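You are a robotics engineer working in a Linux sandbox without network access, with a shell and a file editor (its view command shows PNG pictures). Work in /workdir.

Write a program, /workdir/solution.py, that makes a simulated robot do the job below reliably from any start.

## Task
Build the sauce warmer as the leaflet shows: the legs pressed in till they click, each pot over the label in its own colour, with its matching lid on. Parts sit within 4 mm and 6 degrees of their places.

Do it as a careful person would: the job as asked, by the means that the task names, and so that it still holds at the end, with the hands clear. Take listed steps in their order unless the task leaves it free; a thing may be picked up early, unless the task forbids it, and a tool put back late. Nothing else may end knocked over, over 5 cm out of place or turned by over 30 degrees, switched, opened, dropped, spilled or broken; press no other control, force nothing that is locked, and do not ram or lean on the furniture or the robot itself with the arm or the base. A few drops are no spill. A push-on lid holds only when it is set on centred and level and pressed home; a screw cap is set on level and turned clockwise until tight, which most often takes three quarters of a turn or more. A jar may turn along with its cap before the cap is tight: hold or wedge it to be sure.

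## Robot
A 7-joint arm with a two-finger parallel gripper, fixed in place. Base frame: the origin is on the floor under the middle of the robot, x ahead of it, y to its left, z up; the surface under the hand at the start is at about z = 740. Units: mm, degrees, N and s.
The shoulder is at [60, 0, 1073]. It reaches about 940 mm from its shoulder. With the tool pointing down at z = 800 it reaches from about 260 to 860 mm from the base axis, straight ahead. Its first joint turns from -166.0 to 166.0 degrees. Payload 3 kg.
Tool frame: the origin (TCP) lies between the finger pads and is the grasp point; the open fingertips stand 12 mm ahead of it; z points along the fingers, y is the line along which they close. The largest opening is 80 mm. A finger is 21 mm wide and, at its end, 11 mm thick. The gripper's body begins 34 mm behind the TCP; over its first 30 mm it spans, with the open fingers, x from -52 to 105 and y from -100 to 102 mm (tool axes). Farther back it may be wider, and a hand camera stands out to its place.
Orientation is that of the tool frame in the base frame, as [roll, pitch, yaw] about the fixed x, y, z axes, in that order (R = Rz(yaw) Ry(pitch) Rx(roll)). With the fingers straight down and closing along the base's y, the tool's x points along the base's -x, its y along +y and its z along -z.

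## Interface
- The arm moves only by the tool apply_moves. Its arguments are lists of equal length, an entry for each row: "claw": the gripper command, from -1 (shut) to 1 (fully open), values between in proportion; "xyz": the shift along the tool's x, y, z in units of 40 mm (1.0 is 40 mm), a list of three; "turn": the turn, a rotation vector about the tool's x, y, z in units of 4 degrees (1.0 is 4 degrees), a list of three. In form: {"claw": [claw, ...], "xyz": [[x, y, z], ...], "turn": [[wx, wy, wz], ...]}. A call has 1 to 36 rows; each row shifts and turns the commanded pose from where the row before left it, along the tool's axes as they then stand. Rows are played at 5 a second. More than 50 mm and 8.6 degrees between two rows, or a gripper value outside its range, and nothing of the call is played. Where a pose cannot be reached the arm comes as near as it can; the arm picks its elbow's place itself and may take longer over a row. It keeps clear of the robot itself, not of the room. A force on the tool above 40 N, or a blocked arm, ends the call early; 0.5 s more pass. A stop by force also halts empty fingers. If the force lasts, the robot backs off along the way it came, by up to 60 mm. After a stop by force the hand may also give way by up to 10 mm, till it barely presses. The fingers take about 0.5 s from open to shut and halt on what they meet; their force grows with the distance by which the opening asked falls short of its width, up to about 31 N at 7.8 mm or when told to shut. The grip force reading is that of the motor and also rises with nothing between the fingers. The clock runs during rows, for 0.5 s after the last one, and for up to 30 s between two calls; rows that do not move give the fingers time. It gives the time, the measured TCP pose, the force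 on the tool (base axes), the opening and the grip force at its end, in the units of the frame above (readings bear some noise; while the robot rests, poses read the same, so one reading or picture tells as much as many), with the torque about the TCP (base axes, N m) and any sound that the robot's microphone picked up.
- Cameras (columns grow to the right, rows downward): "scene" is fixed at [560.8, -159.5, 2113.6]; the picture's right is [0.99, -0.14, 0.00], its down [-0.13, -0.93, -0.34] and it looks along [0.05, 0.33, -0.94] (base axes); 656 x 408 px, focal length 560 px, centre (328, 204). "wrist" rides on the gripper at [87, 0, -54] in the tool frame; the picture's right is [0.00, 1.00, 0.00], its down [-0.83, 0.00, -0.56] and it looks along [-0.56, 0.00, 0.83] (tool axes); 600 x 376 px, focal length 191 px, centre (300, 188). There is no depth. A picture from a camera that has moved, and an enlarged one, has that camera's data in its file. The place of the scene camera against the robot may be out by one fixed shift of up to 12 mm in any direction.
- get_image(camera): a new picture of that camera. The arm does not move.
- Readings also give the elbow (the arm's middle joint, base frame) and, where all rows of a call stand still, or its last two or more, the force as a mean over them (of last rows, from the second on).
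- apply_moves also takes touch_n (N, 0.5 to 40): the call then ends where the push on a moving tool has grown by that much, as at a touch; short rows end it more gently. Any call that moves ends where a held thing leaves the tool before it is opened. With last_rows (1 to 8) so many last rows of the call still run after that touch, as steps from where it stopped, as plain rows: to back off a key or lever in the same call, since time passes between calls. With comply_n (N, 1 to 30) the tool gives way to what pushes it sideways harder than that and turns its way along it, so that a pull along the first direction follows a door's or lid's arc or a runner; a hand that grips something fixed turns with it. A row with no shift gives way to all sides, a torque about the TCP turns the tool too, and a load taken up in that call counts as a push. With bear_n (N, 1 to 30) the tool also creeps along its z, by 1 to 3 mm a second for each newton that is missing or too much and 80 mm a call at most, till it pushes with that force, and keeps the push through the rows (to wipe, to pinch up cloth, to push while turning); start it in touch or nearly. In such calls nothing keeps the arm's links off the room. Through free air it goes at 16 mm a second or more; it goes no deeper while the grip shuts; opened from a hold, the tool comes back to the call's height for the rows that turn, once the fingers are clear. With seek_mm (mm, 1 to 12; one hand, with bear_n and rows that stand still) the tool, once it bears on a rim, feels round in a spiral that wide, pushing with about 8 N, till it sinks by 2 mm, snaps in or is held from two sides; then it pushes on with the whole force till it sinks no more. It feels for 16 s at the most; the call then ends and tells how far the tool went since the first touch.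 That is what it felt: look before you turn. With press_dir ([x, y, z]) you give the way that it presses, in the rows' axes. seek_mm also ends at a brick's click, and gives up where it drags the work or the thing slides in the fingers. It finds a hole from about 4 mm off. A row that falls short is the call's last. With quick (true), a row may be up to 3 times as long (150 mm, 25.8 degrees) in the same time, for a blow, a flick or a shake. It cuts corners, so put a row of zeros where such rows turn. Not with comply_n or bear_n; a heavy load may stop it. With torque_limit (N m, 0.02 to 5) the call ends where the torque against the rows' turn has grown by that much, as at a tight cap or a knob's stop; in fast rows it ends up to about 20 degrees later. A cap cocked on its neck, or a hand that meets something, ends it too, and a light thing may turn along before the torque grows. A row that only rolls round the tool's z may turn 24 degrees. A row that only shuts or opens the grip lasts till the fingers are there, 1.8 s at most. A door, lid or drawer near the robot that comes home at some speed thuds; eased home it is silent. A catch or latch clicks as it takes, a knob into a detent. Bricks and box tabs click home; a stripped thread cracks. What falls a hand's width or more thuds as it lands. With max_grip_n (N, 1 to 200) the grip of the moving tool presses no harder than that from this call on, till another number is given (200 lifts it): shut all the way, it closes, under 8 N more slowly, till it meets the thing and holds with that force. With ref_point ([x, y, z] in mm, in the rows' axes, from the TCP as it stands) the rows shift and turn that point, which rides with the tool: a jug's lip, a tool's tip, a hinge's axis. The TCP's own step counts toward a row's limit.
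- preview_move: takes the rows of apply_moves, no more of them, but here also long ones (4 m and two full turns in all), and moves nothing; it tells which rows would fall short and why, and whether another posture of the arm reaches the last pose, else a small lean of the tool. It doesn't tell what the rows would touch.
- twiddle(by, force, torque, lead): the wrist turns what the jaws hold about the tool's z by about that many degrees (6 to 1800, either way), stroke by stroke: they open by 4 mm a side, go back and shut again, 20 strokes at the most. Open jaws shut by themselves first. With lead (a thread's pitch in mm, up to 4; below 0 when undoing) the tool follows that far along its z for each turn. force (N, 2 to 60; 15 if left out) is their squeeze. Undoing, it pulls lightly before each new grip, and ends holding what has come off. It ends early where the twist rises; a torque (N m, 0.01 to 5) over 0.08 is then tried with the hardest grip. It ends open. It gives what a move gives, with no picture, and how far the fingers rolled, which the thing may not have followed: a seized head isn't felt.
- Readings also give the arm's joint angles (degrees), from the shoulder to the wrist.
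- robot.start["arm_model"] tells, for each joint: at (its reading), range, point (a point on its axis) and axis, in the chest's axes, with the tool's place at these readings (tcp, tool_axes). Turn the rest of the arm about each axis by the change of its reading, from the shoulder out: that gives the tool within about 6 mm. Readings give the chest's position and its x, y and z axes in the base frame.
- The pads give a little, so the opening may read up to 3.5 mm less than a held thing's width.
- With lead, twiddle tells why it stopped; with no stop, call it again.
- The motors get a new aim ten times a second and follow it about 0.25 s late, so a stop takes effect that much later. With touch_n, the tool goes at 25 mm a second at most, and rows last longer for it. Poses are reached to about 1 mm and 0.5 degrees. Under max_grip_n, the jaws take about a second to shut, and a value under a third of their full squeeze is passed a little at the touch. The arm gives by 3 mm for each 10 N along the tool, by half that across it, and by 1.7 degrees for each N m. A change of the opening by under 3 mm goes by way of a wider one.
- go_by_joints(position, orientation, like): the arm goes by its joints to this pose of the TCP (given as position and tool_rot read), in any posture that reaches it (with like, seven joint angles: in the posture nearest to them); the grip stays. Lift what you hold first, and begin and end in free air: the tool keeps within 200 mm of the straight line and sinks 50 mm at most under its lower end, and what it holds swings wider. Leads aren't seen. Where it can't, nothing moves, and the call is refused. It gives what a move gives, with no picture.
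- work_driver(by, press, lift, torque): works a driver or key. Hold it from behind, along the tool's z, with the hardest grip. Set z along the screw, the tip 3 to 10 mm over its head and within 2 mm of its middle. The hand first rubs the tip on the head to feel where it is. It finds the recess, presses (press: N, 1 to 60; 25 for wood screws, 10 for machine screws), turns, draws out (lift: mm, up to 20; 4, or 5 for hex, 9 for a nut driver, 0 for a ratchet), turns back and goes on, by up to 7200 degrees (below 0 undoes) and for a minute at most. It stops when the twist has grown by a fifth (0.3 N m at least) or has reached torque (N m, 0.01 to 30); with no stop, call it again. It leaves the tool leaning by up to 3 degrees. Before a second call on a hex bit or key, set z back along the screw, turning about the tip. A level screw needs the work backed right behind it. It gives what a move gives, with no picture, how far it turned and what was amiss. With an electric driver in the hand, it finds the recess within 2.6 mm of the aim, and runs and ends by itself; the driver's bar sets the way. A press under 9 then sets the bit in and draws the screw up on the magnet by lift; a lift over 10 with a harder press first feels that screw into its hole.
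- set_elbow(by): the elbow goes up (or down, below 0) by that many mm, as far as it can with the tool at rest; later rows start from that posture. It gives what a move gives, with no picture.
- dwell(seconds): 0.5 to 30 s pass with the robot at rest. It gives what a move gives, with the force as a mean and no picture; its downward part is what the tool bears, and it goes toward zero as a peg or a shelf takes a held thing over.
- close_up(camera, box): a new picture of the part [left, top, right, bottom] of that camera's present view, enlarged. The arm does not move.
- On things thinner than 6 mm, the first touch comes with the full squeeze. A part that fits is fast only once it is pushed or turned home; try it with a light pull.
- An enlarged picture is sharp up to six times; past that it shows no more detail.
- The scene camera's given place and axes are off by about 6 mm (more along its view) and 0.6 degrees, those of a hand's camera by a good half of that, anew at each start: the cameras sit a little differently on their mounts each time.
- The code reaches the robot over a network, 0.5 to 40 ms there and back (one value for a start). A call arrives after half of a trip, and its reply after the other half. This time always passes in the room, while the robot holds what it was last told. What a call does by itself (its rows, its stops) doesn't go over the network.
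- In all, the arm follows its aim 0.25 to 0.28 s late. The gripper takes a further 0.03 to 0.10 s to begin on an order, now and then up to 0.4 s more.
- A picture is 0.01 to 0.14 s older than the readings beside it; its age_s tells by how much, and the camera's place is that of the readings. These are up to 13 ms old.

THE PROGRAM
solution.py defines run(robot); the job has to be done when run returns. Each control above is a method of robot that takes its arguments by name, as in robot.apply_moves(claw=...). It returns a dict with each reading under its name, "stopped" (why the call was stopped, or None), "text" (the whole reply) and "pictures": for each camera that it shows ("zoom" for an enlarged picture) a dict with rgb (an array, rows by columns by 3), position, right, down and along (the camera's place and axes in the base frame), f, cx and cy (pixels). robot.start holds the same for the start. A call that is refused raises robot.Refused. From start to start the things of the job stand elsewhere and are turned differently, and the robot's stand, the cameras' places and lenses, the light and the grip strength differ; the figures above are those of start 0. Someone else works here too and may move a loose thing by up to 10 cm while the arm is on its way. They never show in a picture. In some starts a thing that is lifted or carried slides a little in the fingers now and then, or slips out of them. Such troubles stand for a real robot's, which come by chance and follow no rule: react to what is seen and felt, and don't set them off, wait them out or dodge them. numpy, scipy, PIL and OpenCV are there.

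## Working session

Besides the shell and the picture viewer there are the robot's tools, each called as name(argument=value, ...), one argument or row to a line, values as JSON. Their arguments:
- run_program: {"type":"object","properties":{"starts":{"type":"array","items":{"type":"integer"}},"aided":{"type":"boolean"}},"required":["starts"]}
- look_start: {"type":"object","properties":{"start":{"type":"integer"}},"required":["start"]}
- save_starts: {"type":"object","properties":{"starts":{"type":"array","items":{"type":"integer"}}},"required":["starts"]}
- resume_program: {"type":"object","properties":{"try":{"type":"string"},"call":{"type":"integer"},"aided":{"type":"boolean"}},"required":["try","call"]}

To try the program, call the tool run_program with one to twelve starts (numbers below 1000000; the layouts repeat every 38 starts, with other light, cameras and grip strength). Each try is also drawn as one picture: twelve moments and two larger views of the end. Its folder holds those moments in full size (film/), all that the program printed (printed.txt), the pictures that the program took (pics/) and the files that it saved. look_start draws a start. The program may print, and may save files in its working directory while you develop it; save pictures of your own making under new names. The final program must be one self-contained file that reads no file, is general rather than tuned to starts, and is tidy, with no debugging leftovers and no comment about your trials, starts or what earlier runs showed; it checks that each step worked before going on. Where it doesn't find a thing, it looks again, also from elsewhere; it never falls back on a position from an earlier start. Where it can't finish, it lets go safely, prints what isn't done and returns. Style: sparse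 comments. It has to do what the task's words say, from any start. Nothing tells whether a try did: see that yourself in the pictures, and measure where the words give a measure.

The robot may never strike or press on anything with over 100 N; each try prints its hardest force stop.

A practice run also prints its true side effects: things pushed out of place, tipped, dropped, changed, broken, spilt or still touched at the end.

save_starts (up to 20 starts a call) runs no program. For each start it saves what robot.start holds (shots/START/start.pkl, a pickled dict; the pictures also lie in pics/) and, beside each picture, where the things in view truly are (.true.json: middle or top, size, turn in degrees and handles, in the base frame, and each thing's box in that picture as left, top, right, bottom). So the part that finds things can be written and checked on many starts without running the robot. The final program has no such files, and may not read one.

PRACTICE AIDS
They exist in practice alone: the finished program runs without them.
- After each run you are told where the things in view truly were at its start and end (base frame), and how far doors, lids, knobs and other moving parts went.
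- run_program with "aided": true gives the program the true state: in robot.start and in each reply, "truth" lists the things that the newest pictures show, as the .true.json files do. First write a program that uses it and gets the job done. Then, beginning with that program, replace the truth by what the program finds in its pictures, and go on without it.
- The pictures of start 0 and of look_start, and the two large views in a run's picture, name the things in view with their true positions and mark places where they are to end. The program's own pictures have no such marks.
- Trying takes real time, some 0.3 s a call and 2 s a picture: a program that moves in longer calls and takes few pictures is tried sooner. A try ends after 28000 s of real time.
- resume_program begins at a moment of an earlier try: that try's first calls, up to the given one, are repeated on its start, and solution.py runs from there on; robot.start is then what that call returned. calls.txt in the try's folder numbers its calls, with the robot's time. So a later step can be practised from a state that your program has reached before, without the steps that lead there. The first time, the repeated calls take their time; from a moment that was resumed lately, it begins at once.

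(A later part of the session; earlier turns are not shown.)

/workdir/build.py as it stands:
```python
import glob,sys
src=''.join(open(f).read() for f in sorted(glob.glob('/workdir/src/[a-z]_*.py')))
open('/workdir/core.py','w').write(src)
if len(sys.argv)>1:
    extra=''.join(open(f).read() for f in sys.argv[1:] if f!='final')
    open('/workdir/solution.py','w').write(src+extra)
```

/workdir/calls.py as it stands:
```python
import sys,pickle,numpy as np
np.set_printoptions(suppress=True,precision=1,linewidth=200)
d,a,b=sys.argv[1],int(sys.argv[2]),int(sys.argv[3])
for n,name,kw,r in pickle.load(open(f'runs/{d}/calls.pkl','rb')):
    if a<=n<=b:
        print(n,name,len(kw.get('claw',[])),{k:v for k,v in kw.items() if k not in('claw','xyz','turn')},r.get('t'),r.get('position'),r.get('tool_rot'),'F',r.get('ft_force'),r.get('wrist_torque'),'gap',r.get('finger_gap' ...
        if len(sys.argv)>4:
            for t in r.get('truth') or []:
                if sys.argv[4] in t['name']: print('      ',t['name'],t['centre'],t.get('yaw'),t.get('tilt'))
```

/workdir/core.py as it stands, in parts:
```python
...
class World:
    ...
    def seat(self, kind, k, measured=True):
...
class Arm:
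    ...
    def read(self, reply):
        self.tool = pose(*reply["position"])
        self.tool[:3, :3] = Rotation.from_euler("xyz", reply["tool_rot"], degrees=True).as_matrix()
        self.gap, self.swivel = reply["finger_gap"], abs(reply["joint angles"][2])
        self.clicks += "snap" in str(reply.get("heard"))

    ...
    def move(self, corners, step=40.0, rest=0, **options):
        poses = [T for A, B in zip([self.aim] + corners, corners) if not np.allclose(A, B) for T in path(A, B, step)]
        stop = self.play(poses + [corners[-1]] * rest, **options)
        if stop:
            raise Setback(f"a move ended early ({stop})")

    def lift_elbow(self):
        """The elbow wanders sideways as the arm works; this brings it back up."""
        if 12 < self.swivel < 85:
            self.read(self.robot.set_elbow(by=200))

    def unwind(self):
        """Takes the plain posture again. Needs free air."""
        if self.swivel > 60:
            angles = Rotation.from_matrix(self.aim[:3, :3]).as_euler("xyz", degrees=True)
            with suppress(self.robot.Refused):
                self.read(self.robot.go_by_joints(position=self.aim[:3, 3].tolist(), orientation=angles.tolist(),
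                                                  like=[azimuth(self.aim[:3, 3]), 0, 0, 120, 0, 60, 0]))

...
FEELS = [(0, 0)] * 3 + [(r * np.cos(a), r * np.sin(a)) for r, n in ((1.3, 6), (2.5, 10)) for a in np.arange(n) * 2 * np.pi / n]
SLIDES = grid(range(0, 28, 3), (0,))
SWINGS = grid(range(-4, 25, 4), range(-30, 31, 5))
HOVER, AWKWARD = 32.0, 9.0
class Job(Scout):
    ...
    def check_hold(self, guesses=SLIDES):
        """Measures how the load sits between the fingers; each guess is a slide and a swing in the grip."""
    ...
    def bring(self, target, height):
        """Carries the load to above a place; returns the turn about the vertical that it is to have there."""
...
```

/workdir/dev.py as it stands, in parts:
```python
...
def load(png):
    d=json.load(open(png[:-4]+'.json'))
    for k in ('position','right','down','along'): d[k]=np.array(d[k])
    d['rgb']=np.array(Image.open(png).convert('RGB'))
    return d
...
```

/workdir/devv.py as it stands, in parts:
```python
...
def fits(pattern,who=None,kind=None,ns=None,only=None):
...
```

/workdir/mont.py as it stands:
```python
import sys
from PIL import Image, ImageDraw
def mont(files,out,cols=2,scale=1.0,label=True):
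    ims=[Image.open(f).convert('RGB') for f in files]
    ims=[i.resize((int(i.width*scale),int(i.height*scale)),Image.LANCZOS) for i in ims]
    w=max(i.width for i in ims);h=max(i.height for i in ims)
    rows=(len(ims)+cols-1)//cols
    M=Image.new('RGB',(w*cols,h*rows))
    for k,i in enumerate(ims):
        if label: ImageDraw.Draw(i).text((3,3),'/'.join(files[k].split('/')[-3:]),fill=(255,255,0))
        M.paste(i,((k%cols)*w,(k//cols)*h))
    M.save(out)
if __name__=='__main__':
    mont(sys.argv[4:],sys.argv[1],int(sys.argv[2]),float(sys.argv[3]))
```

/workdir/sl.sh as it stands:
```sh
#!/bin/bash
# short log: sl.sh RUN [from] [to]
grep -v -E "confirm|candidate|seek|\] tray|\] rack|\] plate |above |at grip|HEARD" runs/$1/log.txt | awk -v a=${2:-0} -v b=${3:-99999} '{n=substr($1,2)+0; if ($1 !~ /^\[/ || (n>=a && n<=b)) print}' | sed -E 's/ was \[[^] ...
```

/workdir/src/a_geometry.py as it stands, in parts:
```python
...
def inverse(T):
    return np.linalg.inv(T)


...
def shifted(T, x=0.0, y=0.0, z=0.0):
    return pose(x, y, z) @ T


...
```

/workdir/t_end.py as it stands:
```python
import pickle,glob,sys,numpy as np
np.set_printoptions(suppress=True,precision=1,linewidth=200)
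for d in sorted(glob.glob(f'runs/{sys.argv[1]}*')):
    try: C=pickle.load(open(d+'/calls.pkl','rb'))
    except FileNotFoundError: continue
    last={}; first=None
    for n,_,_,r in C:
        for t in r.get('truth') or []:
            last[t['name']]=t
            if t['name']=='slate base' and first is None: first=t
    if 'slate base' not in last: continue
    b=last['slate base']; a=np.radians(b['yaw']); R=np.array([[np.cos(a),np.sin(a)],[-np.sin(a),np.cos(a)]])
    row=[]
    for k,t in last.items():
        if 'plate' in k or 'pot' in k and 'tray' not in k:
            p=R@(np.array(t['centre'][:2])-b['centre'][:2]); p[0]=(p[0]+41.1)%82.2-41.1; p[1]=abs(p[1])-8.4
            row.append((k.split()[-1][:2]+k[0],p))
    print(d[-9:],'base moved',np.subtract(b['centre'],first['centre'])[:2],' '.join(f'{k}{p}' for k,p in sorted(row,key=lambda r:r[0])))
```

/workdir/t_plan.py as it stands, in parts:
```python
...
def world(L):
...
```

View /workdir/tmp/h.png

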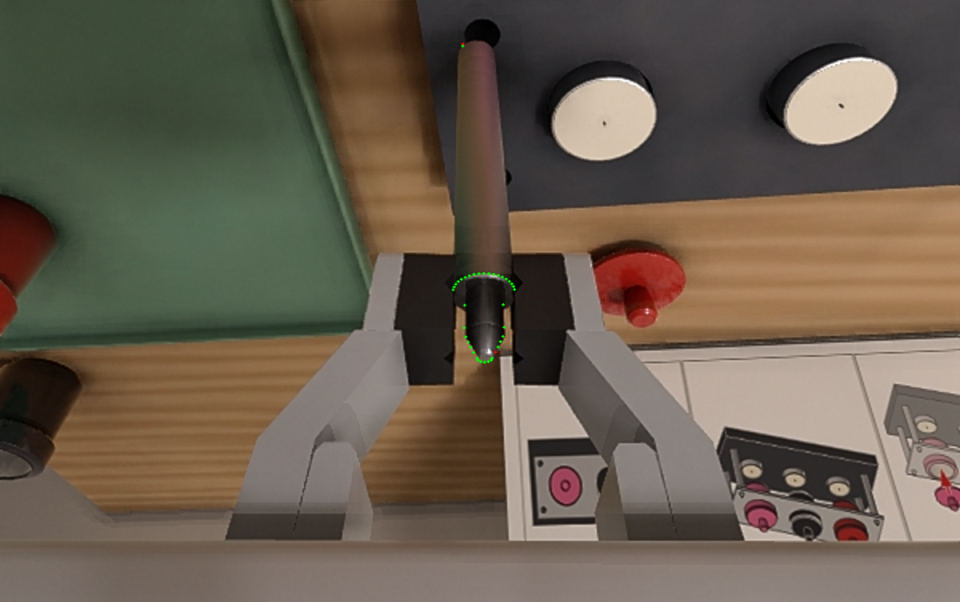

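```bash
cd /workdir && cat > ed.py <<'E'
def sub(f,a,b,n=1):
    f='/workdir/src/'+{'a':'a_geometry','b':'b_views','c':'c_edges','d':'d_planner','e':'e_arm','f':'f_scout','g':'g_job'}.get(f,f)+'.py'
    s=open(f).read(); assert s.count(a)>=1,(f,a); assert n==0 or s.count(a)==1,('many',f,a); open(f,'w').write(s.replace(a,b))
E
python3 - <<'E'
from ed import sub
sub('g','''                arm.move([shifted(world.seat(kind, k) @ turn @ inverse(self.held), z=entry + HOVER)], 10, 1)
                self.check_hold(SWINGS if kind == "leg" and n % 5 == 3 else SLIDES)
''','''                self.hover(world.seat(kind, k) @ turn, entry + HOVER, SWINGS if kind == "leg" and n % 5 == 3 else SLIDES)
''')
sub('g','''    def let_go(self''','''    def hover(self, place, height, guesses=SLIDES):
        """Holds the load above a place, and measures its hold until that agrees."""
        for _ in range(3):
            before = self.held
            self.arm.move([shifted(place @ inverse(before), z=height)], 10, 1)
            self.check_hold(guesses)
            if np.linalg.norm((self.held - before)[:3, 3]) < 4:
                break

    def let_go(self''')
sub('g','''        turn = self.bring(spot, 50 if self.load.kind == "leg" else 36)
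        for offset in FEELS[2:9] if self.load.kind == "leg" else FEELS[:1]:
            self.check_hold()
''','''        arm, is_leg = self.arm, self.load.kind == "leg"
        height = HOVER + (18 if is_leg else 4)
        turn = self.bring(spot, height)
        for offset in FEELS[2:9] if is_leg else FEELS[:1]:
            self.hover(spot @ turn, height)
''')
sub('g','''        arm = self.arm
        arm, is_leg''','''        arm, is_leg''')
E
python3 build.py devlog.py; cat t_slide.py | head -30; python3 t_slide.py 029
```

```text
import sys,glob,pickle,numpy as np
from core import *
np.set_printoptions(suppress=True,precision=1,linewidth=200)
for d in sorted(sum([glob.glob('runs/'+p+'*') for p in sys.argv[1:]],[])):
    try: C=pickle.load(open(d+'/calls.pkl','rb'))
    except Exception: continue
    held=None; claw=1; seen=0
    for n,name,kw,r in C:
        if 'position' not in r or not r.get('truth'): continue
        T=pose(*r['position']); T[:3,:3]=Rotation.from_euler('xyz',r['tool_rot'],degrees=True).as_matrix()
        new=kw['claw'][-1] if 'claw' in kw else claw
        P=[t for t in r['truth'] if any(k in t['name'] for k in('tealight','warmer leg','plate','sauce pot','lid'))]
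        if new<=-0.99 and claw>-0.99 and P:
            t=min(P,key=lambda t:np.linalg.norm(np.array(t['centre'])-T[:3,3]))
            held=dict(name=t['name'],at=apply(inverse(T),t['centre']),R=T[:3,:3],tilt=t.get('tilt'),t0=r['t'],p0=T[:3,3].copy(),last=r['t']); seen+=1
        elif new>-0.99: held=None
        elif held:
            Q=[t for t in P if t['name']==held['name']]
            if Q:
                t=min(Q,key=lambda t:np.linalg.norm(np.array(t['centre'])-apply(T,held['at']))); at=apply(inverse(T),t['centre'])
                if np.linalg.norm(at-held['at'])>2.3:
                    print(d[5:],n,held['name'],'moved',at-held['at'],'tilt',held['tilt'],'->',t.get('tilt'),'hand tilt %.0f'%(180-lean_of(T)),'after %.1f..%.1fs'%(held['last']-held['t0'],r['t']-held['t0']),'went',T[:3,3]-held['p0'],'gap',r['finger_gap'],(r['stopped'] or '')[:50],'touch' if 'touch_n' in kw else '')
                    held['at'],held['tilt']=at,t.get('tilt')
                    if np.linalg.norm(at)>80: held=None
            if held: held['last']=r['t']
        claw=new
    print(d[5:],'picks',seen)
029_start100 picks 15
029_start107 picks 14
029_start37 picks 14
029_start40 235 pink sauce pot moved [-0.7  0.8  6.5] tilt 0 -> 0 hand tilt 0 after 1.3..5.7s went [128.8 113.7 138.5] gap 55.4  
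029_start40 picks 14
029_start42 118 warmer leg moved [-0.8 -0.7 20.8] tilt 0 -> 1 hand tilt 0 after 0.0..1.7s went [ 0.3 -0.7 47.8] gap 10.6  
029_start42 125 warmer leg moved [ 4.5 -0.4 -0.1] tilt 1 -> 9 hand tilt 0 after 9.0..12.8s went [-0.5 -0.1 34.7] gap 10.7  
029_start42 128 warmer leg moved [11.7 -0.3 -4.1] tilt 9 -> 10 hand tilt 18 after 12.8..15.2s went [ 0.  -2.2 20.7] gap 11.0  
029_start42 134 warmer leg moved [ 3.8  0.6 -2.5] tilt 10 -> 4 hand tilt 31 after 18.7..20.9s went [ 1.2 -3.9 35. ] gap 11.0  
029_start42 picks 7
029_start58 132 warmer leg moved [ 1.5  0.1 48.2] tilt 0 -> 0 hand tilt 0 after 0.0..1.7s went [ 1.5  0.3 48.2] gap 0.0  
029_start58 232 black sauce pot moved [-3.  -0.2  6. ] tilt 0 -> 1 hand tilt 22 after 1.3..6.5s went [-393.7  176.1  137.7] gap 54.9  
029_start58 picks 15
029_start59 picks 14
029_start96 picks 14
```

run_program(
  starts=[42,40,45,47,50,51,52,53,54,56],
  aided=true,
)

```text
start 42: the program ran to its end; ended at 425 s after 316 calls; force stops 0; side effects: none; picture: runs/031_start42/film.png
truly, at the start (base frame, mm): slate base middle [311.0, 396.0, 751.0], turned -45.0 degrees; warmer plate middle [53.0, 630.0, 758.0], turned 48.0 degrees; tealight middle [172.0, 357.0, 748.0], turned 69.0 degrees; red sauce pot middle [622.0, 185.0, 769.0], turned -111.0 degrees; red pot lid middle [450.0, 454.0, 755.0], turned -62.0 degrees; tealight middle [630.0, 390.0, 748.0], turned 104.0 degrees; black sauce pot middle [771.0, 241.0, 765.0], turned 25.0 degrees; black pot lid middle [270.0, 235.0, 755.0], turned 145.0 degrees; tealight middle [450.0, 197.0, 752.0], turned 65.0 degrees; pink sauce pot middle [455.0, 92.0, 769.0], turned 151.0 degrees; pink pot lid middle [545.0, -39.0, 755.0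], turned -149.0 degrees; warmer leg middle [75.0, 490.0, 800.0], turned 138.0 degrees; warmer leg middle [115.0, 535.0, 800.0], turned 138.0 degrees; warmer leg middle [155.0, 579.0, 800.0], turned 138.0 degrees; warmer leg middle [195.0, 624.0, 800.0], turned 138.0 degrees; green pot tray middle [537.0, 177.0, 747.0], turned -45.0 degrees
truly, at the end (base frame, mm): slate base middle [311.0, 396.0, 751.0], turned -45.0 degrees; warmer plate middle [317.0, 404.0, 842.0], turned -45.0 degrees; red sauce pot middle [258.0, 462.0, 832.0], turned -69.0 degrees; red pot lid middle [258.0, 462.0, 865.0], turned -47.0 degrees; black sauce pot middle [317.0, 404.0, 832.0], turned 66.0 degrees; black pot lid middle [317.0, 405.0, 865.0], turned 154.0 degrees; pink sauce pot middle [375.0, 346.0, 832.0], turned -174.0 degrees; pink pot lid middle [376.0, 346.0, 865.0], turned -99.0 degrees; warmer leg middle [205.0, 466.0, 800.0], turned 120.0 degrees; warmer leg middle [253.0, 514.0, 800.0], turned 124.0 degrees; warmer leg middle [381.0, 291.0, 800.0], turned 99.0 degrees; warmer leg middle [429.0, 339.0, 800.0], turned 105.0 degrees; warmer leaflet middle [473.0, 666.0, 873.0], turned -45.0 degrees; green leg tray middle [79.0, 607.0, 753.0], turned -42.0 degrees; green pot tray middle [537.0, 177.0, 747.0], turned -45.0 degrees
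Done.

start 40: the program ran to its end; ended at 465 s after 343 calls; force stops 0; side effects: none; picture: runs/031_start40/film.png
truly, at the start (base frame, mm): slate base middle [522.0, 351.0, 751.0], turned -52.0 degrees; warmer plate middle [258.0, 586.0, 758.0], turned 39.0 degrees; tealight middle [837.0, 180.0, 752.0], turned -143.0 degrees; red sauce pot middle [929.0, 67.0, 765.0], turned 47.0 degrees; red pot lid middle [533.0, 140.0, 755.0], turned 2.0 degrees; tealight middle [389.0, 216.0, 748.0], turned 136.0 degrees; black sauce pot middle [686.0, 390.0, 765.0], turned -167.0 degrees; black pot lid middle [709.0, 4.0, 759.0], turned 44.0 degrees; tealight middle [845.0, -34.0, 748.0], turned -101.0 degrees; pink sauce pot middle [452.0, 180.0, 765.0], turned -139.0 degrees; pink pot lid middle [754.0, 192.0, 759.0], turned 42.0 degrees; warmer leg middle [257.0, 443.0, 800.0], turned 129.0 degrees; warmer leg middle [304.0, 481.0, 800.0], turned 129.0 degrees; warmer leg middle [351.0, 519.0, 800.0], turned 129.0 degrees; warmer leg middle [397.0, 556.0, 800.0], turned 129.0 degrees
truly, at the end (base frame, mm): slate base middle [521.0, 351.0, 751.0], turned -52.0 degrees; warmer plate middle [528.0, 356.0, 842.0], turned -52.0 degrees; red sauce pot middle [478.0, 422.0, 832.0], turned 87.0 degrees; red pot lid middle [479.0, 423.0, 865.0], turned 30.0 degrees; black sauce pot middle [529.0, 355.0, 832.0], turned -157.0 degrees; black pot lid middle [529.0, 356.0, 865.0], turned 83.0 degrees; pink sauce pot middle [578.0, 290.0, 832.0], turned -137.0 degrees; pink pot lid middle [579.0, 290.0, 865.0], turned 54.0 degrees; warmer leg middle [425.0, 434.0, 800.0], turned 113.0 degrees; warmer leg middle [479.0, 475.0, 800.0], turned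 112.0 degrees; warmer leg middle [577.0, 238.0, 800.0], turned 92.0 degrees; warmer leg middle [631.0, 279.0, 800.0], turned 97.0 degrees; warmer leaflet middle [780.0, 539.0, 873.0], turned -45.0 degrees; green leg tray middle [280.0, 558.0, 753.0], turned -51.0 degrees; green pot tray middle [750.0, 106.0, 747.0], turned -45.0 degrees
Setback: a move ended early (stopped in row 4: the held thing left the tool; the commanded pose is now the measured one)
Done.

start 45: the program ran to its end; ended at 918 s after 593 calls; force stops 0; side effects: none; picture: runs/031_start45/film.png
truly, at the start (base frame, mm): slate base middle [449.0, 393.0, 751.0], turned -48.0 degrees; warmer plate middle [182.0, 659.0, 758.0], turned 41.0 degrees; tealight middle [531.0, 482.0, 748.0], turned 169.0 degrees; red sauce pot middle [759.0, 141.0, 769.0], turned 71.0 degrees; red pot lid middle [886.0, 159.0, 755.0], turned 11.0 degrees; tealight middle [640.0, 127.0, 752.0], turned 156.0 degrees; black sauce pot middle [865.0, 254.0, 765.0], turned 42.0 degrees; black pot lid middle [452.0, 202.0, 755.0], turned 29.0 degrees; tealight middle [698.0, 334.0, 752.0], turned 23.0 degrees; pink sauce pot middle [680.0, 61.0, 769.0], turned 58.0 degrees; pink pot lid middle [710.0, 216.0, 759.0], turned 74.0 degrees; warmer leg middle [186.0, 517.0, 800.0], turned 131.0 degrees; warmer leg middle [232.0, 556.0, 800.0], turned 131.0 degrees; warmer leg middle [277.0, 596.0, 800.0], turned 131.0 degrees; warmer leg middle [322.0, 635.0, 800.0], turned 131.0 degrees; green pot tray middle [679.0, 177.0, 747.0], turned -45.0 degrees
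truly, at the end (base frame, mm): slate base middle [449.0, 393.0, 751.0], turned -48.0 degrees; warmer plate middle [182.0, 659.0, 758.0], turned 41.0 degrees; tealight middle [531.0, 482.0, 748.0], turned 169.0 degrees; red sauce pot middle [759.0, 141.0, 769.0], turned 71.0 degrees; red pot lid middle [886.0, 159.0, 755.0], turned 11.0 degrees; tealight middle [640.0, 127.0, 752.0], turned 156.0 degrees; black sauce pot middle [865.0, 254.0, 765.0], turned 42.0 degrees; black pot lid middle [452.0, 202.0, 755.0], turned 29.0 degrees; tealight middle [698.0, 334.0, 752.0], turned 23.0 degrees; pink sauce pot middle [680.0, 61.0, 769.0], turned 58.0 degrees; pink pot lid middle [710.0, 216.0, 759.0], turned 74.0 degrees; warmer leg middle [186.0, 517.0, 800.0], turned 131.0 degrees; warmer leg middle [232.0, 556.0, 800.0], turned 131.0 degrees; warmer leg middle [277.0, 596.0, 800.0], turned 131.0 degrees; warmer leg middle [322.0, 635.0, 800.0], turned 131.0 degrees; green pot tray middle [679.0, 177.0, 747.0], turned -45.0 degrees
Setback: the base wasn't found
Setback: the base wasn't found
Setback: the base wasn't found
Setback: the base wasn't found
Setback: the base wasn't found
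Setback: the base wasn't found
Setback: the base wasn't found
Setback: the base wasn't found
Setback: the base wasn't found
Setback: the base wasn't found
Not done: tealight 1, tealight 2, tealight 3, leg 1, leg 2, leg 3, leg 4, plate 1, red pot 1, black pot 2, pink pot 3, red lid 1, black lid 2, pink lid 3

start 47: the program ran to its end; ended at 452 s after 332 calls; force stops 0; side effects: none; picture: runs/031_start47/film.png
truly, at the start (base frame, mm): slate base middle [453.0, 396.0, 751.0], turned -45.0 degrees; warmer plate middle [208.0, 655.0, 758.0], turned 41.0 degrees; tealight middle [719.0, -14.0, 748.0], turned 174.0 degrees; red sauce pot middle [791.0, 177.0, 769.0], turned 82.0 degrees; red pot lid middle [742.0, 255.0, 759.0], turned 135.0 degrees; tealight middle [531.0, 477.0, 748.0], turned 124.0 degrees; black sauce pot middle [645.0, 408.0, 765.0], turned 154.0 degrees; black pot lid middle [551.0, 151.0, 759.0], turned 144.0 degrees; tealight middle [861.0, 129.0, 748.0], turned 157.0 degrees; pink sauce pot middle [660.0, 54.0, 769.0], turned 135.0 degrees; pink pot lid middle [657.0, 173.0, 759.0], turned 14.0 degrees; warmer leg middle [212.0, 513.0, 800.0], turned 131.0 degrees; warmer leg middle [258.0, 552.0, 800.0], turned 131.0 degrees; warmer leg middle [303.0, 591.0, 800.0], turned 131.0 degrees; warmer leg middle [348.0, 631.0, 800.0], turned 131.0 degrees; green leg tray middle [231.0, 628.0, 753.0], turned -49.0 degrees
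truly, at the end (base frame, mm): slate base middle [452.0, 396.0, 751.0], turned -45.0 degrees; warmer plate middle [459.0, 403.0, 842.0], turned -45.0 degrees; red sauce pot middle [399.0, 461.0, 832.0], turned 127.0 degrees; red pot lid middle [400.0, 461.0, 865.0], turned 168.0 degrees; black sauce pot middle [458.0, 402.0, 832.0], turned 164.0 degrees; black pot lid middle [457.0, 403.0, 865.0], turned 175.0 degrees; pink sauce pot middle [517.0, 345.0, 832.0], turned 166.0 degrees; pink pot lid middle [517.0, 345.0, 865.0], turned 35.0 degrees; warmer leg middle [346.0, 465.0, 800.0], turned 116.0 degrees; warmer leg middle [394.0, 514.0, 800.0], turned 115.0 degrees; warmer leg middle [522.0, 291.0, 800.0], turned 95.0 degrees; warmer leg middle [570.0, 339.0, 800.0], turned 100.0 degrees; warmer leaflet middle [693.0, 599.0, 873.0], turned -44.0 degrees; green leg tray middle [231.0, 628.0, 753.0], turned -49.0 degrees; green pot tray middle [679.0, 177.0, 747.0], turned -45.0 degrees
Setback: a move ended early (stopped in row 4: the held thing left the tool; the commanded pose is now the measured one)
Done.

start 50: the program ran to its end; ended at 416 s after 303 calls; force stops 0; side effects: none; picture: runs/031_start50/film.png
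truly, at the start (base frame, mm): slate base middle [453.0, 255.0, 751.0], turned -45.0 degrees; warmer plate middle [188.0, 524.0, 758.0], turned 47.0 degrees; tealight middle [789.0, 96.0, 752.0], turned 93.0 degrees; red sauce pot middle [629.0, -36.0, 769.0], turned 95.0 degrees; red pot lid middle [727.0, 144.0, 759.0], turned 93.0 degrees; tealight middle [687.0, 58.0, 752.0], turned -148.0 degrees; black sauce pot middle [573.0, 308.0, 765.0], turned 112.0 degrees; black pot lid middle [813.0, -96.0, 755.0], turned 93.0 degrees; tealight middle [643.0, 232.0, 748.0], turned -107.0 degrees; pink sauce pot middle [710.0, -156.0, 765.0], turned -46.0 degrees; pink pot lid middle [446.0, 55.0, 755.0], turned -71.0 degrees; warmer leg middle [207.0, 383.0, 800.0], turned 137.0 degrees; warmer leg middle [248.0, 427.0, 800.0], turned 137.0 degrees; warmer leg middle [289.0, 470.0, 800.0], turned 137.0 degrees; warmer leg middle [330.0, 514.0, 800.0], turned 137.0 degrees; green pot tray middle [679.0, 35.0, 747.0], turned -45.0 degrees
truly, at the end (base frame, mm): slate base middle [453.0, 255.0, 751.0], turned -45.0 degrees; warmer plate middle [459.0, 261.0, 842.0], turned -45.0 degrees; red sauce pot middle [401.0, 318.0, 832.0], turned 140.0 degrees; red pot lid middle [401.0, 319.0, 865.0], turned 124.0 degrees; black sauce pot middle [460.0, 260.0, 832.0], turned 113.0 degrees; black pot lid middle [461.0, 260.0, 865.0], turned 133.0 degrees; pink sauce pot middle [517.0, 202.0, 832.0], turned -6.0 degrees; pink pot lid middle [518.0, 202.0, 865.0], turned -55.0 degrees; warmer leg middle [347.0, 324.0, 800.0], turned 115.0 degrees; warmer leg middle [395.0, 372.0, 800.0], turned 120.0 degrees; warmer leg middle [522.0, 149.0, 800.0], turned 90.0 degrees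; warmer leg middle [570.0, 197.0, 800.0], turned 95.0 degrees; warmer leaflet middle [642.0, 483.0, 873.0], turned -48.0 degrees; green pot tray middle [679.0, 35.0, 747.0], turned -45.0 degrees; green leg tray middle [214.0, 500.0, 753.0], turned -43.0 degrees
Done.

start 51: the program ran to its end; ended at 536 s after 375 calls; force stops 0; side effects: none; picture: runs/031_start51/film.png
truly, at the start (base frame, mm): slate base middle [452.0, 417.0, 751.0], turned -22.0 degrees; warmer plate middle [164.0, 623.0, 758.0], turned 46.0 degrees; tealight middle [610.0, 225.0, 752.0], turned 115.0 degrees; red sauce pot middle [664.0, 47.0, 769.0], turned 101.0 degrees; red pot lid middle [853.0, 122.0, 755.0], turned 129.0 degrees; tealight middle [319.0, 257.0, 748.0], turned 9.0 degrees; black sauce pot middle [675.0, 289.0, 769.0], turned -17.0 degrees; black pot lid middle [540.0, 89.0, 759.0], turned 99.0 degrees; tealight middle [454.0, 71.0, 748.0], turned 35.0 degrees; pink sauce pot middle [815.0, 259.0, 765.0], turned 104.0 degrees; pink pot lid middle [636.0, 148.0, 759.0], turned 135.0 degrees; warmer leg middle [181.0, 482.0, 800.0], turned 136.0 degrees; warmer leg middle [222.0, 525.0, 800.0], turned 136.0 degrees; warmer leg middle [264.0, 568.0, 800.0], turned 136.0 degrees; warmer leg middle [305.0, 611.0, 800.0], turned 136.0 degrees; warmer leaflet middle [650.0, 593.0, 873.0], turned -44.0 degrees
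truly, at the end (base frame, mm): slate base middle [452.0, 418.0, 751.0], turned -22.0 degrees; warmer plate middle [455.0, 426.0, 842.0], turned -22.0 degrees; tealight middle [530.0, 394.0, 764.0], turned 133.0 degrees; red sauce pot middle [379.0, 458.0, 832.0], turned 154.0 degrees; red pot lid middle [379.0, 459.0, 865.0], turned -177.0 degrees; tealight middle [378.0, 456.0, 764.0], turned 17.0 degrees; black sauce pot middle [455.0, 427.0, 832.0], turned 6.0 degrees; black pot lid middle [454.0, 427.0, 865.0], turned 137.0 degrees; tealight middle [454.0, 427.0, 764.0], turned 73.0 degrees; pink sauce pot middle [531.0, 396.0, 832.0], turned 137.0 degrees; pink pot lid middle [531.0, 396.0, 865.0], turned 162.0 degrees; warmer leg middle [327.0, 441.0, 800.0], turned 118.0 degrees; warmer leg middle [353.0, 504.0, 800.0], turned 123.0 degrees; warmer leg middle [557.0, 347.0, 800.0], turned 103.0 degrees; warmer leg middle [582.0, 410.0, 800.0], turned 107.0 degrees; warmer leaflet middle [650.0, 593.0, 873.0], turned -44.0 degrees
Setback: the fingers met something above the tealight
Setback: the fingers met something above the tealight
Done.

start 52: the program ran to its end; ended at 874 s after 529 calls; force stops 0; side effects: none; picture: runs/031_start52/film.png
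truly, at the start (base frame, mm): slate base middle [382.0, 326.0, 751.0], turned -45.0 degrees; warmer plate middle [128.0, 555.0, 758.0], turned 49.0 degrees; tealight middle [377.0, 135.0, 748.0], turned -174.0 degrees; red sauce pot middle [629.0, -97.0, 765.0], turned -121.0 degrees; red pot lid middle [535.0, 363.0, 755.0], turned -132.0 degrees; tealight middle [397.0, 457.0, 748.0], turned 105.0 degrees; black sauce pot middle [728.0, 19.0, 765.0], turned -109.0 degrees; black pot lid middle [548.0, 54.0, 759.0], turned 162.0 degrees; tealight middle [444.0, 11.0, 748.0], turned -53.0 degrees; pink sauce pot middle [622.0, 125.0, 769.0], turned -52.0 degrees; pink pot lid middle [320.0, 226.0, 755.0], turned 164.0 degrees; warmer leg middle [153.0, 415.0, 800.0], turned 139.0 degrees; warmer leg middle [192.0, 460.0, 800.0], turned 139.0 degrees; warmer leg middle [231.0, 506.0, 800.0], turned 139.0 degrees; warmer leg middle [270.0, 551.0, 800.0], turned 139.0 degrees; green pot tray middle [608.0, 106.0, 747.0], turned -45.0 degrees
truly, at the end (base frame, mm): slate base middle [382.0, 326.0, 751.0], turned -45.0 degrees; warmer plate middle [128.0, 555.0, 758.0], turned 49.0 degrees; tealight middle [228.0, 274.0, 748.0], turned 127.0 degrees; red sauce pot middle [629.0, -97.0, 765.0], turned -121.0 degrees; red pot lid middle [535.0, 363.0, 755.0], turned -132.0 degrees; tealight middle [397.0, 457.0, 748.0], turned 105.0 degrees; black sauce pot middle [728.0, 19.0, 765.0], turned -109.0 degrees; black pot lid middle [548.0, 54.0, 759.0], turned 162.0 degrees; tealight middle [444.0, 11.0, 748.0], turned -53.0 degrees; pink sauce pot middle [622.0, 125.0, 769.0], turned -52.0 degrees; pink pot lid middle [320.0, 226.0, 755.0], turned 164.0 degrees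; warmer leg middle [153.0, 415.0, 800.0], turned 139.0 degrees; warmer leg middle [192.0, 460.0, 800.0], turned 139.0 degrees; warmer leg middle [231.0, 506.0, 800.0], turned 139.0 degrees; warmer leg middle [270.0, 551.0, 800.0], turned 139.0 degrees; green leg tray middle [155.0, 532.0, 753.0], turned -41.0 degrees
Setback: there is no room to grip the tealight
Setback: there is no room to grip the tealight
Setback: there is no room to grip the tealight
Setback: the tealight isn't where it was
Setback: there is no room to grip the tealight
Setback: there is no room to grip the tealight
Setback: there is no room to grip the tealight
Setback: the tealight isn't where it was
Setback: the tealight isn't where it was
Setback: the tealight isn't where it was
Not done: tealight 1, tealight 2, tealight 3, leg 1, leg 2, leg 3, leg 4, plate 1, red pot 1, black pot 2, pink pot 3, red lid 1, black lid 2, pink lid 3

start 53: the program ran to its end; ended at 429 s after 309 calls; force stops 0; side effects: none; picture: runs/031_start53/film.png
truly, at the start (base frame, mm): slate base middle [420.0, 480.0, 751.0], turned -166.0 degrees; warmer plate middle [167.0, 672.0, 758.0], turned 47.0 degrees; tealight middle [292.0, 313.0, 748.0], turned -117.0 degrees; red sauce pot middle [839.0, 184.0, 765.0], turned 66.0 degrees; red pot lid middle [754.0, 110.0, 755.0], turned 44.0 degrees; tealight middle [539.0, 144.0, 752.0], turned -72.0 degrees; black sauce pot middle [762.0, 255.0, 769.0], turned -27.0 degrees; black pot lid middle [680.0, 24.0, 755.0], turned 28.0 degrees; tealight middle [717.0, 321.0, 752.0], turned -57.0 degrees; pink sauce pot middle [625.0, 89.0, 769.0], turned 135.0 degrees; pink pot lid middle [655.0, 238.0, 759.0], turned 42.0 degrees;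 warmer leg middle [187.0, 532.0, 800.0], turned 137.0 degrees; warmer leg middle [227.0, 576.0, 800.0], turned 137.0 degrees; warmer leg middle [268.0, 620.0, 800.0], turned 137.0 degrees; warmer leg middle [309.0, 664.0, 800.0], turned 137.0 degrees; green pot tray middle [643.0, 212.0, 747.0], turned -45.0 degrees
truly, at the end (base frame, mm): slate base middle [420.0, 480.0, 751.0], turned -166.0 degrees; warmer plate middle [423.0, 471.0, 842.0], turned 13.0 degrees; red sauce pot middle [503.0, 490.0, 832.0], turned 84.0 degrees; red pot lid middle [504.0, 490.0, 865.0], turned 83.0 degrees; black sauce pot middle [421.0, 471.0, 832.0], turned 7.0 degrees; black pot lid middle [421.0, 471.0, 865.0], turned 76.0 degrees; pink sauce pot middle [343.0, 452.0, 832.0], turned -172.0 degrees; pink pot lid middle [343.0, 452.0, 865.0], turned 80.0 degrees; warmer leg middle [534.0, 534.0, 800.0], turned 108.0 degrees; warmer leg middle [550.0, 468.0, 800.0], turned 109.0 degrees; warmer leg middle [293.0, 476.0, 800.0], turned 129.0 degrees; warmer leg middle [309.0, 409.0, 800.0], turned 128.0 degrees; warmer leaflet middle [644.0, 662.0, 873.0], turned -46.0 degrees; green leg tray middle [193.0, 649.0, 753.0], turned -43.0 degrees; green pot tray middle [643.0, 212.0, 747.0], turned -45.0 degrees
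Done.

start 54: the program ran to its end; ended at 445 s after 327 calls; force stops 0; side effects: none; picture: runs/031_start54/film.png
truly, at the start (base frame, mm): slate base middle [453.0, 255.0, 751.0], turned -45.0 degrees; warmer plate middle [210.0, 514.0, 758.0], turned 43.0 degrees; tealight middle [328.0, 225.0, 748.0], turned -95.0 degrees; red sauce pot middle [763.0, 103.0, 769.0], turned 90.0 degrees; red pot lid middle [449.0, 72.0, 755.0], turned -26.0 degrees; tealight middle [553.0, 364.0, 748.0], turned -63.0 degrees; black sauce pot middle [855.0, -11.0, 765.0], turned 44.0 degrees; black pot lid middle [684.0, -190.0, 755.0], turned -151.0 degrees; tealight middle [543.0, 18.0, 752.0], turned -67.0 degrees; pink sauce pot middle [816.0, 198.0, 765.0], turned 80.0 degrees; pink pot lid middle [665.0, 24.0, 759.0], turned 52.0 degrees; warmer leg middle [219.0, 372.0, 800.0], turned 133.0 degrees; warmer leg middle [263.0, 413.0, 800.0], turned 133.0 degrees; warmer leg middle [307.0, 454.0, 800.0], turned 133.0 degrees; warmer leg middle [350.0, 494.0, 800.0], turned 133.0 degrees; green pot tray middle [679.0, 35.0, 747.0], turned -45.0 degrees
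truly, at the end (base frame, mm): slate base middle [453.0, 255.0, 751.0], turned -45.0 degrees; warmer plate middle [459.0, 262.0, 842.0], turned -45.0 degrees; red sauce pot middle [401.0, 320.0, 832.0], turned 125.0 degrees; red pot lid middle [401.0, 321.0, 865.0], turned 9.0 degrees; black sauce pot middle [459.0, 263.0, 832.0], turned 79.0 degrees; black pot lid middle [459.0, 263.0, 865.0], turned -101.0 degrees; pink sauce pot middle [516.0, 204.0, 832.0], turned 94.0 degrees; pink pot lid middle [517.0, 204.0, 865.0], turned 71.0 degrees; warmer leg middle [347.0, 325.0, 800.0], turned 115.0 degrees; warmer leg middle [395.0, 373.0, 800.0], turned 115.0 degrees; warmer leg middle [570.0, 197.0, 800.0], turned 95.0 degrees; warmer leaflet middle [624.0, 523.0, 873.0], turned -47.0 degrees; green leg tray middle [233.0, 488.0, 753.0], turned -47.0 degrees; green pot tray middle [679.0, 35.0, 747.0], turned -45.0 degrees
Setback: the tealight isn't where it was
Done.

start 56: the program ran to its end; ended at 454 s after 319 calls; force stops 0; side effects: none; picture: runs/031_start56/film.png
truly, at the start (base frame, mm): slate base middle [476.0, 465.0, 751.0], turned -40.0 degrees; warmer plate middle [162.0, 734.0, 758.0], turned 47.0 degrees; tealight middle [337.0, 350.0, 748.0], turned 66.0 degrees; red sauce pot middle [725.0, 223.0, 769.0], turned 153.0 degrees; red pot lid middle [828.0, 364.0, 755.0], turned -92.0 degrees; tealight middle [837.0, 172.0, 748.0], turned -173.0 degrees; black sauce pot middle [802.0, 266.0, 769.0], turned 135.0 degrees; black pot lid middle [435.0, 307.0, 755.0], turned 164.0 degrees; tealight middle [559.0, 540.0, 748.0], turned -136.0 degrees; pink sauce pot middle [735.0, 86.0, 765.0], turned -60.0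 degrees; pink pot lid middle [631.0, 260.0, 759.0], turned 56.0 degrees; warmer leg middle [180.0, 593.0, 800.0], turned 137.0 degrees; warmer leg middle [222.0, 637.0, 800.0], turned 137.0 degrees; warmer leg middle [263.0, 681.0, 800.0], turned 137.0 degrees; warmer leg middle [304.0, 724.0, 800.0], turned 137.0 degrees; green pot tray middle [679.0, 247.0, 747.0], turned -45.0 degrees
truly, at the end (base frame, mm): slate base middle [476.0, 465.0, 751.0], turned -40.0 degrees; warmer plate middle [482.0, 473.0, 842.0], turned -40.0 degrees; red sauce pot middle [420.0, 525.0, 832.0], turned -172.0 degrees; red pot lid middle [421.0, 526.0, 865.0], turned -47.0 degrees; black sauce pot middle [483.0, 473.0, 832.0], turned 165.0 degrees; black pot lid middle [483.0, 473.0, 865.0], turned 174.0 degrees; pink sauce pot middle [545.0, 420.0, 832.0], turned -25.0 degrees; pink pot lid middle [545.0, 419.0, 865.0], turned 71.0 degrees; warmer leg middle [365.0, 525.0, 800.0], turned 121.0 degrees; warmer leg middle [409.0, 577.0, 800.0], turned 121.0 degrees; warmer leg middle [555.0, 366.0, 800.0], turned 100.0 degrees; warmer leg middle [598.0, 418.0, 800.0], turned 105.0 degrees; warmer leaflet middle [622.0, 709.0, 873.0], turned -37.0 degrees; green pot tray middle [679.0, 247.0, 747.0], turned -45.0 degrees; green leg tray middle [188.0, 710.0, 753.0], turned -43.0 degrees
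Done.
```

```bash
cd /workdir && head -12 runs/031_start45/log.txt | cut -c1-170; echo; head -60 runs/031_start52/log.txt | grep -v candidate | cut -c1-150 | tail -32; echo; ./sl.sh 031_start51 20 120 | head -50; ls runs/031_start45/pics | head -30 | tr '\n' ' '
```

```text
[15 20s] base 0.44 leaflet 0.58
[30 43s] calibrated 0.05 [ 3.83  1.7  -8.6   0.17  0.24 -0.25] [776.39 137.28 762.  ] 162.15
[41 64s] base 0.43 leaflet 0.59
[56 87s] calibrated 0.05 [-2.08 -1.02 -3.47 -0.06  0.55  0.32] [778.42 138.64 762.  ] 163.05
[56 87s] SETBACK the base wasn't found
[74 112s] base 0.44 leaflet 0.59
[89 135s] calibrated 0.05 [-0.54 -2.6  -8.19 -1.13  0.66  0.48] [777.3  136.38 762.  ] 161.12
[98 154s] base 0.44 leaflet 0.59
[113 177s] calibrated 0.04 [-0.44  1.34 -4.63  0.05 -0.01  0.63] [779.05 139.42 762.  ] 162.27
[113 177s] SETBACK the base wasn't found
[128 199s] base 0.44 leaflet 0.59
[143 222s] calibrated 0.04 [-2.34 -1.1  -4.16 -0.6   0.7   0.83] [776.23 135.84 762.  ] 160.56

[28 40s] seek tealight 0.83 [443.97  12.48 740.  ]
[28 40s] seek red lid 0.72 [534.81 363.95 740.  ]
[28 40s] seek black lid 0.50 [547.44  55.25 744.  ]
[28 40s] seek pink lid 0.79 [319.49 226.59 740.  ]
[28 40s] seek red pot 0.54 [629.48 -97.17 740.  ]
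[28 40s] seek black pot 0.43 [728.29  19.67 740.  ]
[28 40s] seek pink pot 0.59 [621.06 126.16 744.  ]
[28 40s] legs [0.81 0.77 0.77 0.77 0.76 0.77 0.76 0.75]
[28 40s] aside tealight [376.14 136.18] [226.29 275.56 740.  ]
[28 40s] grip tealight 0.89 tilt -0.00 [277.1  -1.7] 52
[31 56s] pin tealight 0.67 [376.62 136.3  740.  ] [0.47 0.12] 0.00
[34 60s] pin tealight 0.71 [376.92 136.7  740.  ] [0.3  0.41] 0.00
[35 61s] at grip [ 0.63 -0.6   0.2 ] gap 36.40
[40 70s] hold tealight 0.86 [ 0.46 -0.26  0.19] [-0.  -1.7 -0. ]
[46 80s]    TRUTH tealight [227.0, 275.0, 748.0] yaw -49.00 tilt 0 was [377.0, 135.0, 748.0] tcp [227.6 274.5 830.9]
[46 80s] aside tealight [226.12 275.33] [226.29 275.56 740.  ]
[46 80s] grip tealight 1.18 tilt -0.00 [256.29 -91.11] 52
[49 84s] pin tealight 1.00 [227.26 275.41 740.  ] [1.13 0.08] 0.00
[53 89s] pin tealight 0.62 [226.61 275.16 740.  ] [-0.65 -0.25] 0.00
[54 90s] at grip [-0.18 -0.29  0.3 ] gap 36.60
[59 96s] hold tealight 0.88 [-0.5  -0.35  1.02] [ 0.   -0.02  0.  ]
[63 103s] SETBACK there is no room to grip the tealight
[80 129s] warmer 0.86 [-0.25  0.2 ] 0.01
[80 129s] tray 0.90 [155.52 531.87] 139.39
[80 129s] tray 0.90 [607.77 106.89] 135.23
[80 129s] confirm plate 0.89 [127.45 556.12 756.  ] [-0.16  0.17]
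[80 129s] rack 0.78 0.58 [  -0.08 -108.72]
[80 129s] confirm tealight 1.00 [396.14 457.83 740.  ] [-0.02 -0.15]
[80 129s] confirm tealight 0.99 [443.88  12.42 740.  ] [-0.1  -0.06]
[80 129s] confirm red lid 0.75 [535.08 363.91 740.  ] [ 0.27 -0.03]
[80 129s] confirm black lid 0.81 [547.36  55.33 744.  ] [-0.08  0.08]
[80 129s] confirm pink lid 0.87 [319.3  226.72 740.  ] [-0.19  0.12]

[31 42s] calibrated 0.98 [ 3.26 4.42 -5.54 -0.23 -0.01 -0.49] [450.98 417.82 762. ] -22.29
[31 42s] ('red', 'black', 'pink')
[31 42s] legs [0.77 0.81 0.77 0.81 0.78 0.79 0.75 0.82]
[31 42s] suspect black lid 0.48 [542.94 84.8 ] 742.00
[41 64s] hunt black lid 0.76 [539.79 89.51 758.45] 0.76 8.62
[41 64s] grip tealight 1.00 tilt -0.00 [295.82 -0.23] 52
[43 69s] pin tealight 0.93 [318.18 256.8 740. ] [-0.51 0.2 ] 0.00
[47 73s] pin tealight 0.56 [318.4 257.64 740. ] [0.22 0.84] 0.00
[52 79s] hold tealight 0.95 [0.38 0.76 0.16] [ 0. -1.58 0. ]
[53 79s] warmer 0.97 [ 0.04 -0.27] -0.03
[57 84s] set tealight True [-0.07 -1.13 -0.3 ] False
[59 87s] TRUTH tealight [378.0, 456.0, 764.0] yaw 17.00 tilt 0 tcp [377.6 454.4 845.9]
[60 87s] pin tealight 0.62 [376.51 456.15 756. ] [-1.6 -0.61] 52.71
[60 87s] grip tealight 1.40 tilt -0.00 [329. -34.76] 52
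[62 91s] pin tealight 0.62 [452.87 71.2 740. ] [-0.39 0.13] 0.00
[66 96s] pin tealight 0.58 [452.75 71.39 740. ] [-0.12 0.19] 0.00
[71 103s] hold tealight 0.94 [0.61 0.69 0.66] [ 0. -1.81 0. ]
[72 103s] warmer 0.96 [-0.2 -0.3] -0.02
[75 107s] set tealight True [ 0.02 0.2 -0.2 ] False
[77 110s] TRUTH tealight [454.0, 426.0, 764.0] yaw 73.00 tilt 0 tcp [454.6 426. 846.4]
[78 110s] pin tealight 0.52 [453.57 426.12 756. ] [-0.6 0.53] 82.71
[78 110s] grip tealight 1.64 tilt -0.00 [514.96 52.32] 52
[80 114s] pin tealight 0.97 [608.56 225.12 744. ] [ 0.12 -0.04] 0.00
[101 145s] warmer 0.90 [-0.25 0.04] -0.10
[101 145s] legs [0.79 0.83 0.72 0.78 0.83 0.82 0.75 0.8 ]
[101 145s] grip tealight 1.92 tilt -0.00 [514.98 77.32] 52
[104 152s] pin tealight 0.87 [608.67 225.33 744. ] [0.2 0.19] 0.00
000_scene.json 000_scene.png 000_wrist.json 000_wrist.png 002_wrist.json 002_wrist.png 006_wrist.json 006_wrist.png 008_wrist.json 008_wrist.png 012_wrist.json 012_wrist.png 015_wrist.json 015_wrist.png 018_wrist.json 018_wrist.png 021_zoom.json 021_zoom.png 023_zoom.json 023_zoom.png 027_zoom.json 027_zoom.png 029_zoom.json 029_zoom.png 033_zoom.json 033_zoom.png 036_zoom.json 036_zoom.png 040_wrist.json 040_wrist.png 
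```

```bash
cd /workdir && python3 mont.py tmp/h.png 3 0.7 runs/031_start45/pics/0{02,06,08,12,15,18}_wrist.png; sed -n 1,200p runs/031_start51/log.txt | awk '{n=substr($1,2)+0; if (n>=78 && n<=135) print}' | grep -v -E "confirm|candidate|seek" | cut -c1-150; python3 calls.py 031_start51 79 86 | cut -c1-220;  python3 calls.py 031_start51 103 110 | cut -c1-220
```

```text
[78 110s] pin tealight 0.52 [453.57 426.12 756.  ] [-0.6   0.53] 82.71
[78 110s] grip tealight 1.64 tilt -0.00 [514.96  52.32] 52
[80 114s] pin tealight 0.97 [608.56 225.12 744.  ] [ 0.12 -0.04] 0.00
[83 119s] SETBACK the fingers met something above the tealight
[101 145s] warmer 0.90 [-0.25  0.04] -0.10
[101 145s] tray 0.89 [189.51 597.78] 136.18
[101 145s] tray 0.80 [642.65 141.59] 135.04
[101 145s] rack 0.79 0.67 [   0.05 -109.16]
[101 145s] legs [0.79 0.83 0.72 0.78 0.83 0.82 0.75 0.8 ]
[101 145s] grip tealight 1.92 tilt -0.00 [514.98  77.32] 52
[104 152s] pin tealight 0.87 [608.67 225.33 744.  ] [0.2  0.19] 0.00
[108 157s] SETBACK the fingers met something above the tealight
[127 184s] warmer 0.86 [-0.18  0.09] -0.03
[127 184s] tray 0.90 [189.52 597.67] 136.10
[127 184s] tray 0.80 [642.62 141.73] 135.01
[127 184s] rack 0.79 0.62 [   0.2  -108.26]
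[127 184s] legs [0.77 0.8  0.75 0.8  0.74 0.8  0.71 0.8 ]
[127 184s] suspect tealight 0.57 [ 96.71 526.79] 742.00
[134 196s] hunt tealight 0.32 [ 94.63 513.61 758.77] 106.81 -133.79
[134 196s] suspect tealight 0.50 [612.98 225.82] 742.00
79 apply_moves 17 {} 114.4 [609.4, 226.5, 834.6] [-180.0, -0.2, 150.4] F [-0.3, -0.5, -0.9] [0.02, 0.01, 0.02] gap 51.7  
80 close_up 0 {'camera': 'wrist', 'box': [224, 137, 361, 223]} None None None F None None gap None  
81 apply_moves 3 {} 115.5 [609.1, 225.9, 809.2] [-180.0, -0.2, 150.5] F [-0.2, 0.1, 1.0] [-0.01, -0.02, -0.01] gap 51.7  
82 apply_moves 2 {} 116.4 [608.9, 225.3, 810.5] [179.9, 0.3, 150.0] F [-0.4, -0.4, 0.6] [0.03, 0.03, 0.02] gap 51.7  
83 apply_moves 10 {'touch_n': 5} 119.1 [608.7, 225.2, 768.5] [179.8, 0.3, 150.0] F [-1.1, -0.8, -0.5] [0.01, 0.01, -0.01] gap 51.7 stopped in row 10: the force on the tool changed by as much as was asked; the commanded p
84 apply_moves 1 {} 119.9 [608.7, 225.1, 768.8] [179.9, 0.3, 150.0] F [-0.2, -0.1, 0.3] [-0.03, -0.02, 0.01] gap 51.7  
85 apply_moves 3 {'max_grip_n': 200} 121.0 [608.7, 225.1, 768.8] [179.9, 0.3, 150.0] F [0.0, 0.4, -0.2] [0.05, -0.02, 0.02] gap 51.7  
86 apply_moves 11 {} 123.7 [609.5, 225.4, 950.0] [179.9, 0.3, 150.0] F [-0.3, 0.3, -0.4] [-0.02, -0.01, 0.03] gap 51.7  
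103 apply_moves 18 {} 151.7 [610.7, 225.7, 834.4] [-179.7, -0.2, 124.8] F [-0.7, 0.5, -0.2] [-0.02, 0.01, -0.02] gap 51.7  
104 close_up 0 {'camera': 'wrist', 'box': [224, 135, 363, 223]} None None None F None None gap None  
105 apply_moves 3 {} 152.9 [609.8, 225.7, 809.8] [-179.7, -0.1, 124.9] F [0.6, -0.5, -1.4] [-0.05, 0.02, 0.02] gap 51.7  
106 apply_moves 2 {} 153.8 [609.5, 224.7, 809.9] [-179.8, -0.1, 124.9] F [0.8, 0.0, -0.4] [-0.03, 0.0, -0.01] gap 51.7  
107 apply_moves 2 {} 154.7 [608.8, 226.2, 809.9] [-179.8, -0.1, 124.9] F [-0.4, 0.7, 0.3] [-0.01, -0.02, 0.0] gap 51.7  
108 apply_moves 10 {'touch_n': 5} 157.4 [608.7, 225.1, 769.5] [179.9, 0.2, 124.9] F [-0.5, 0.6, 0.1] [-0.04, 0.0, -0.02] gap 51.7 stopped in row 10: the force on the tool changed by as much as was asked; the commanded po
109 apply_moves 1 {} 158.2 [608.6, 225.1, 769.5] [-180.0, 0.2, 124.9] F [-0.5, -0.5, 0.1] [0.02, 0.0, 0.0] gap 51.7  
110 apply_moves 3 {'max_grip_n': 200} 159.3 [608.6, 225.1, 769.5] [-180.0, 0.2, 124.9] F [0.4, -0.1, -0.7] [0.02, -0.02, -0.03] gap 51.7  
```

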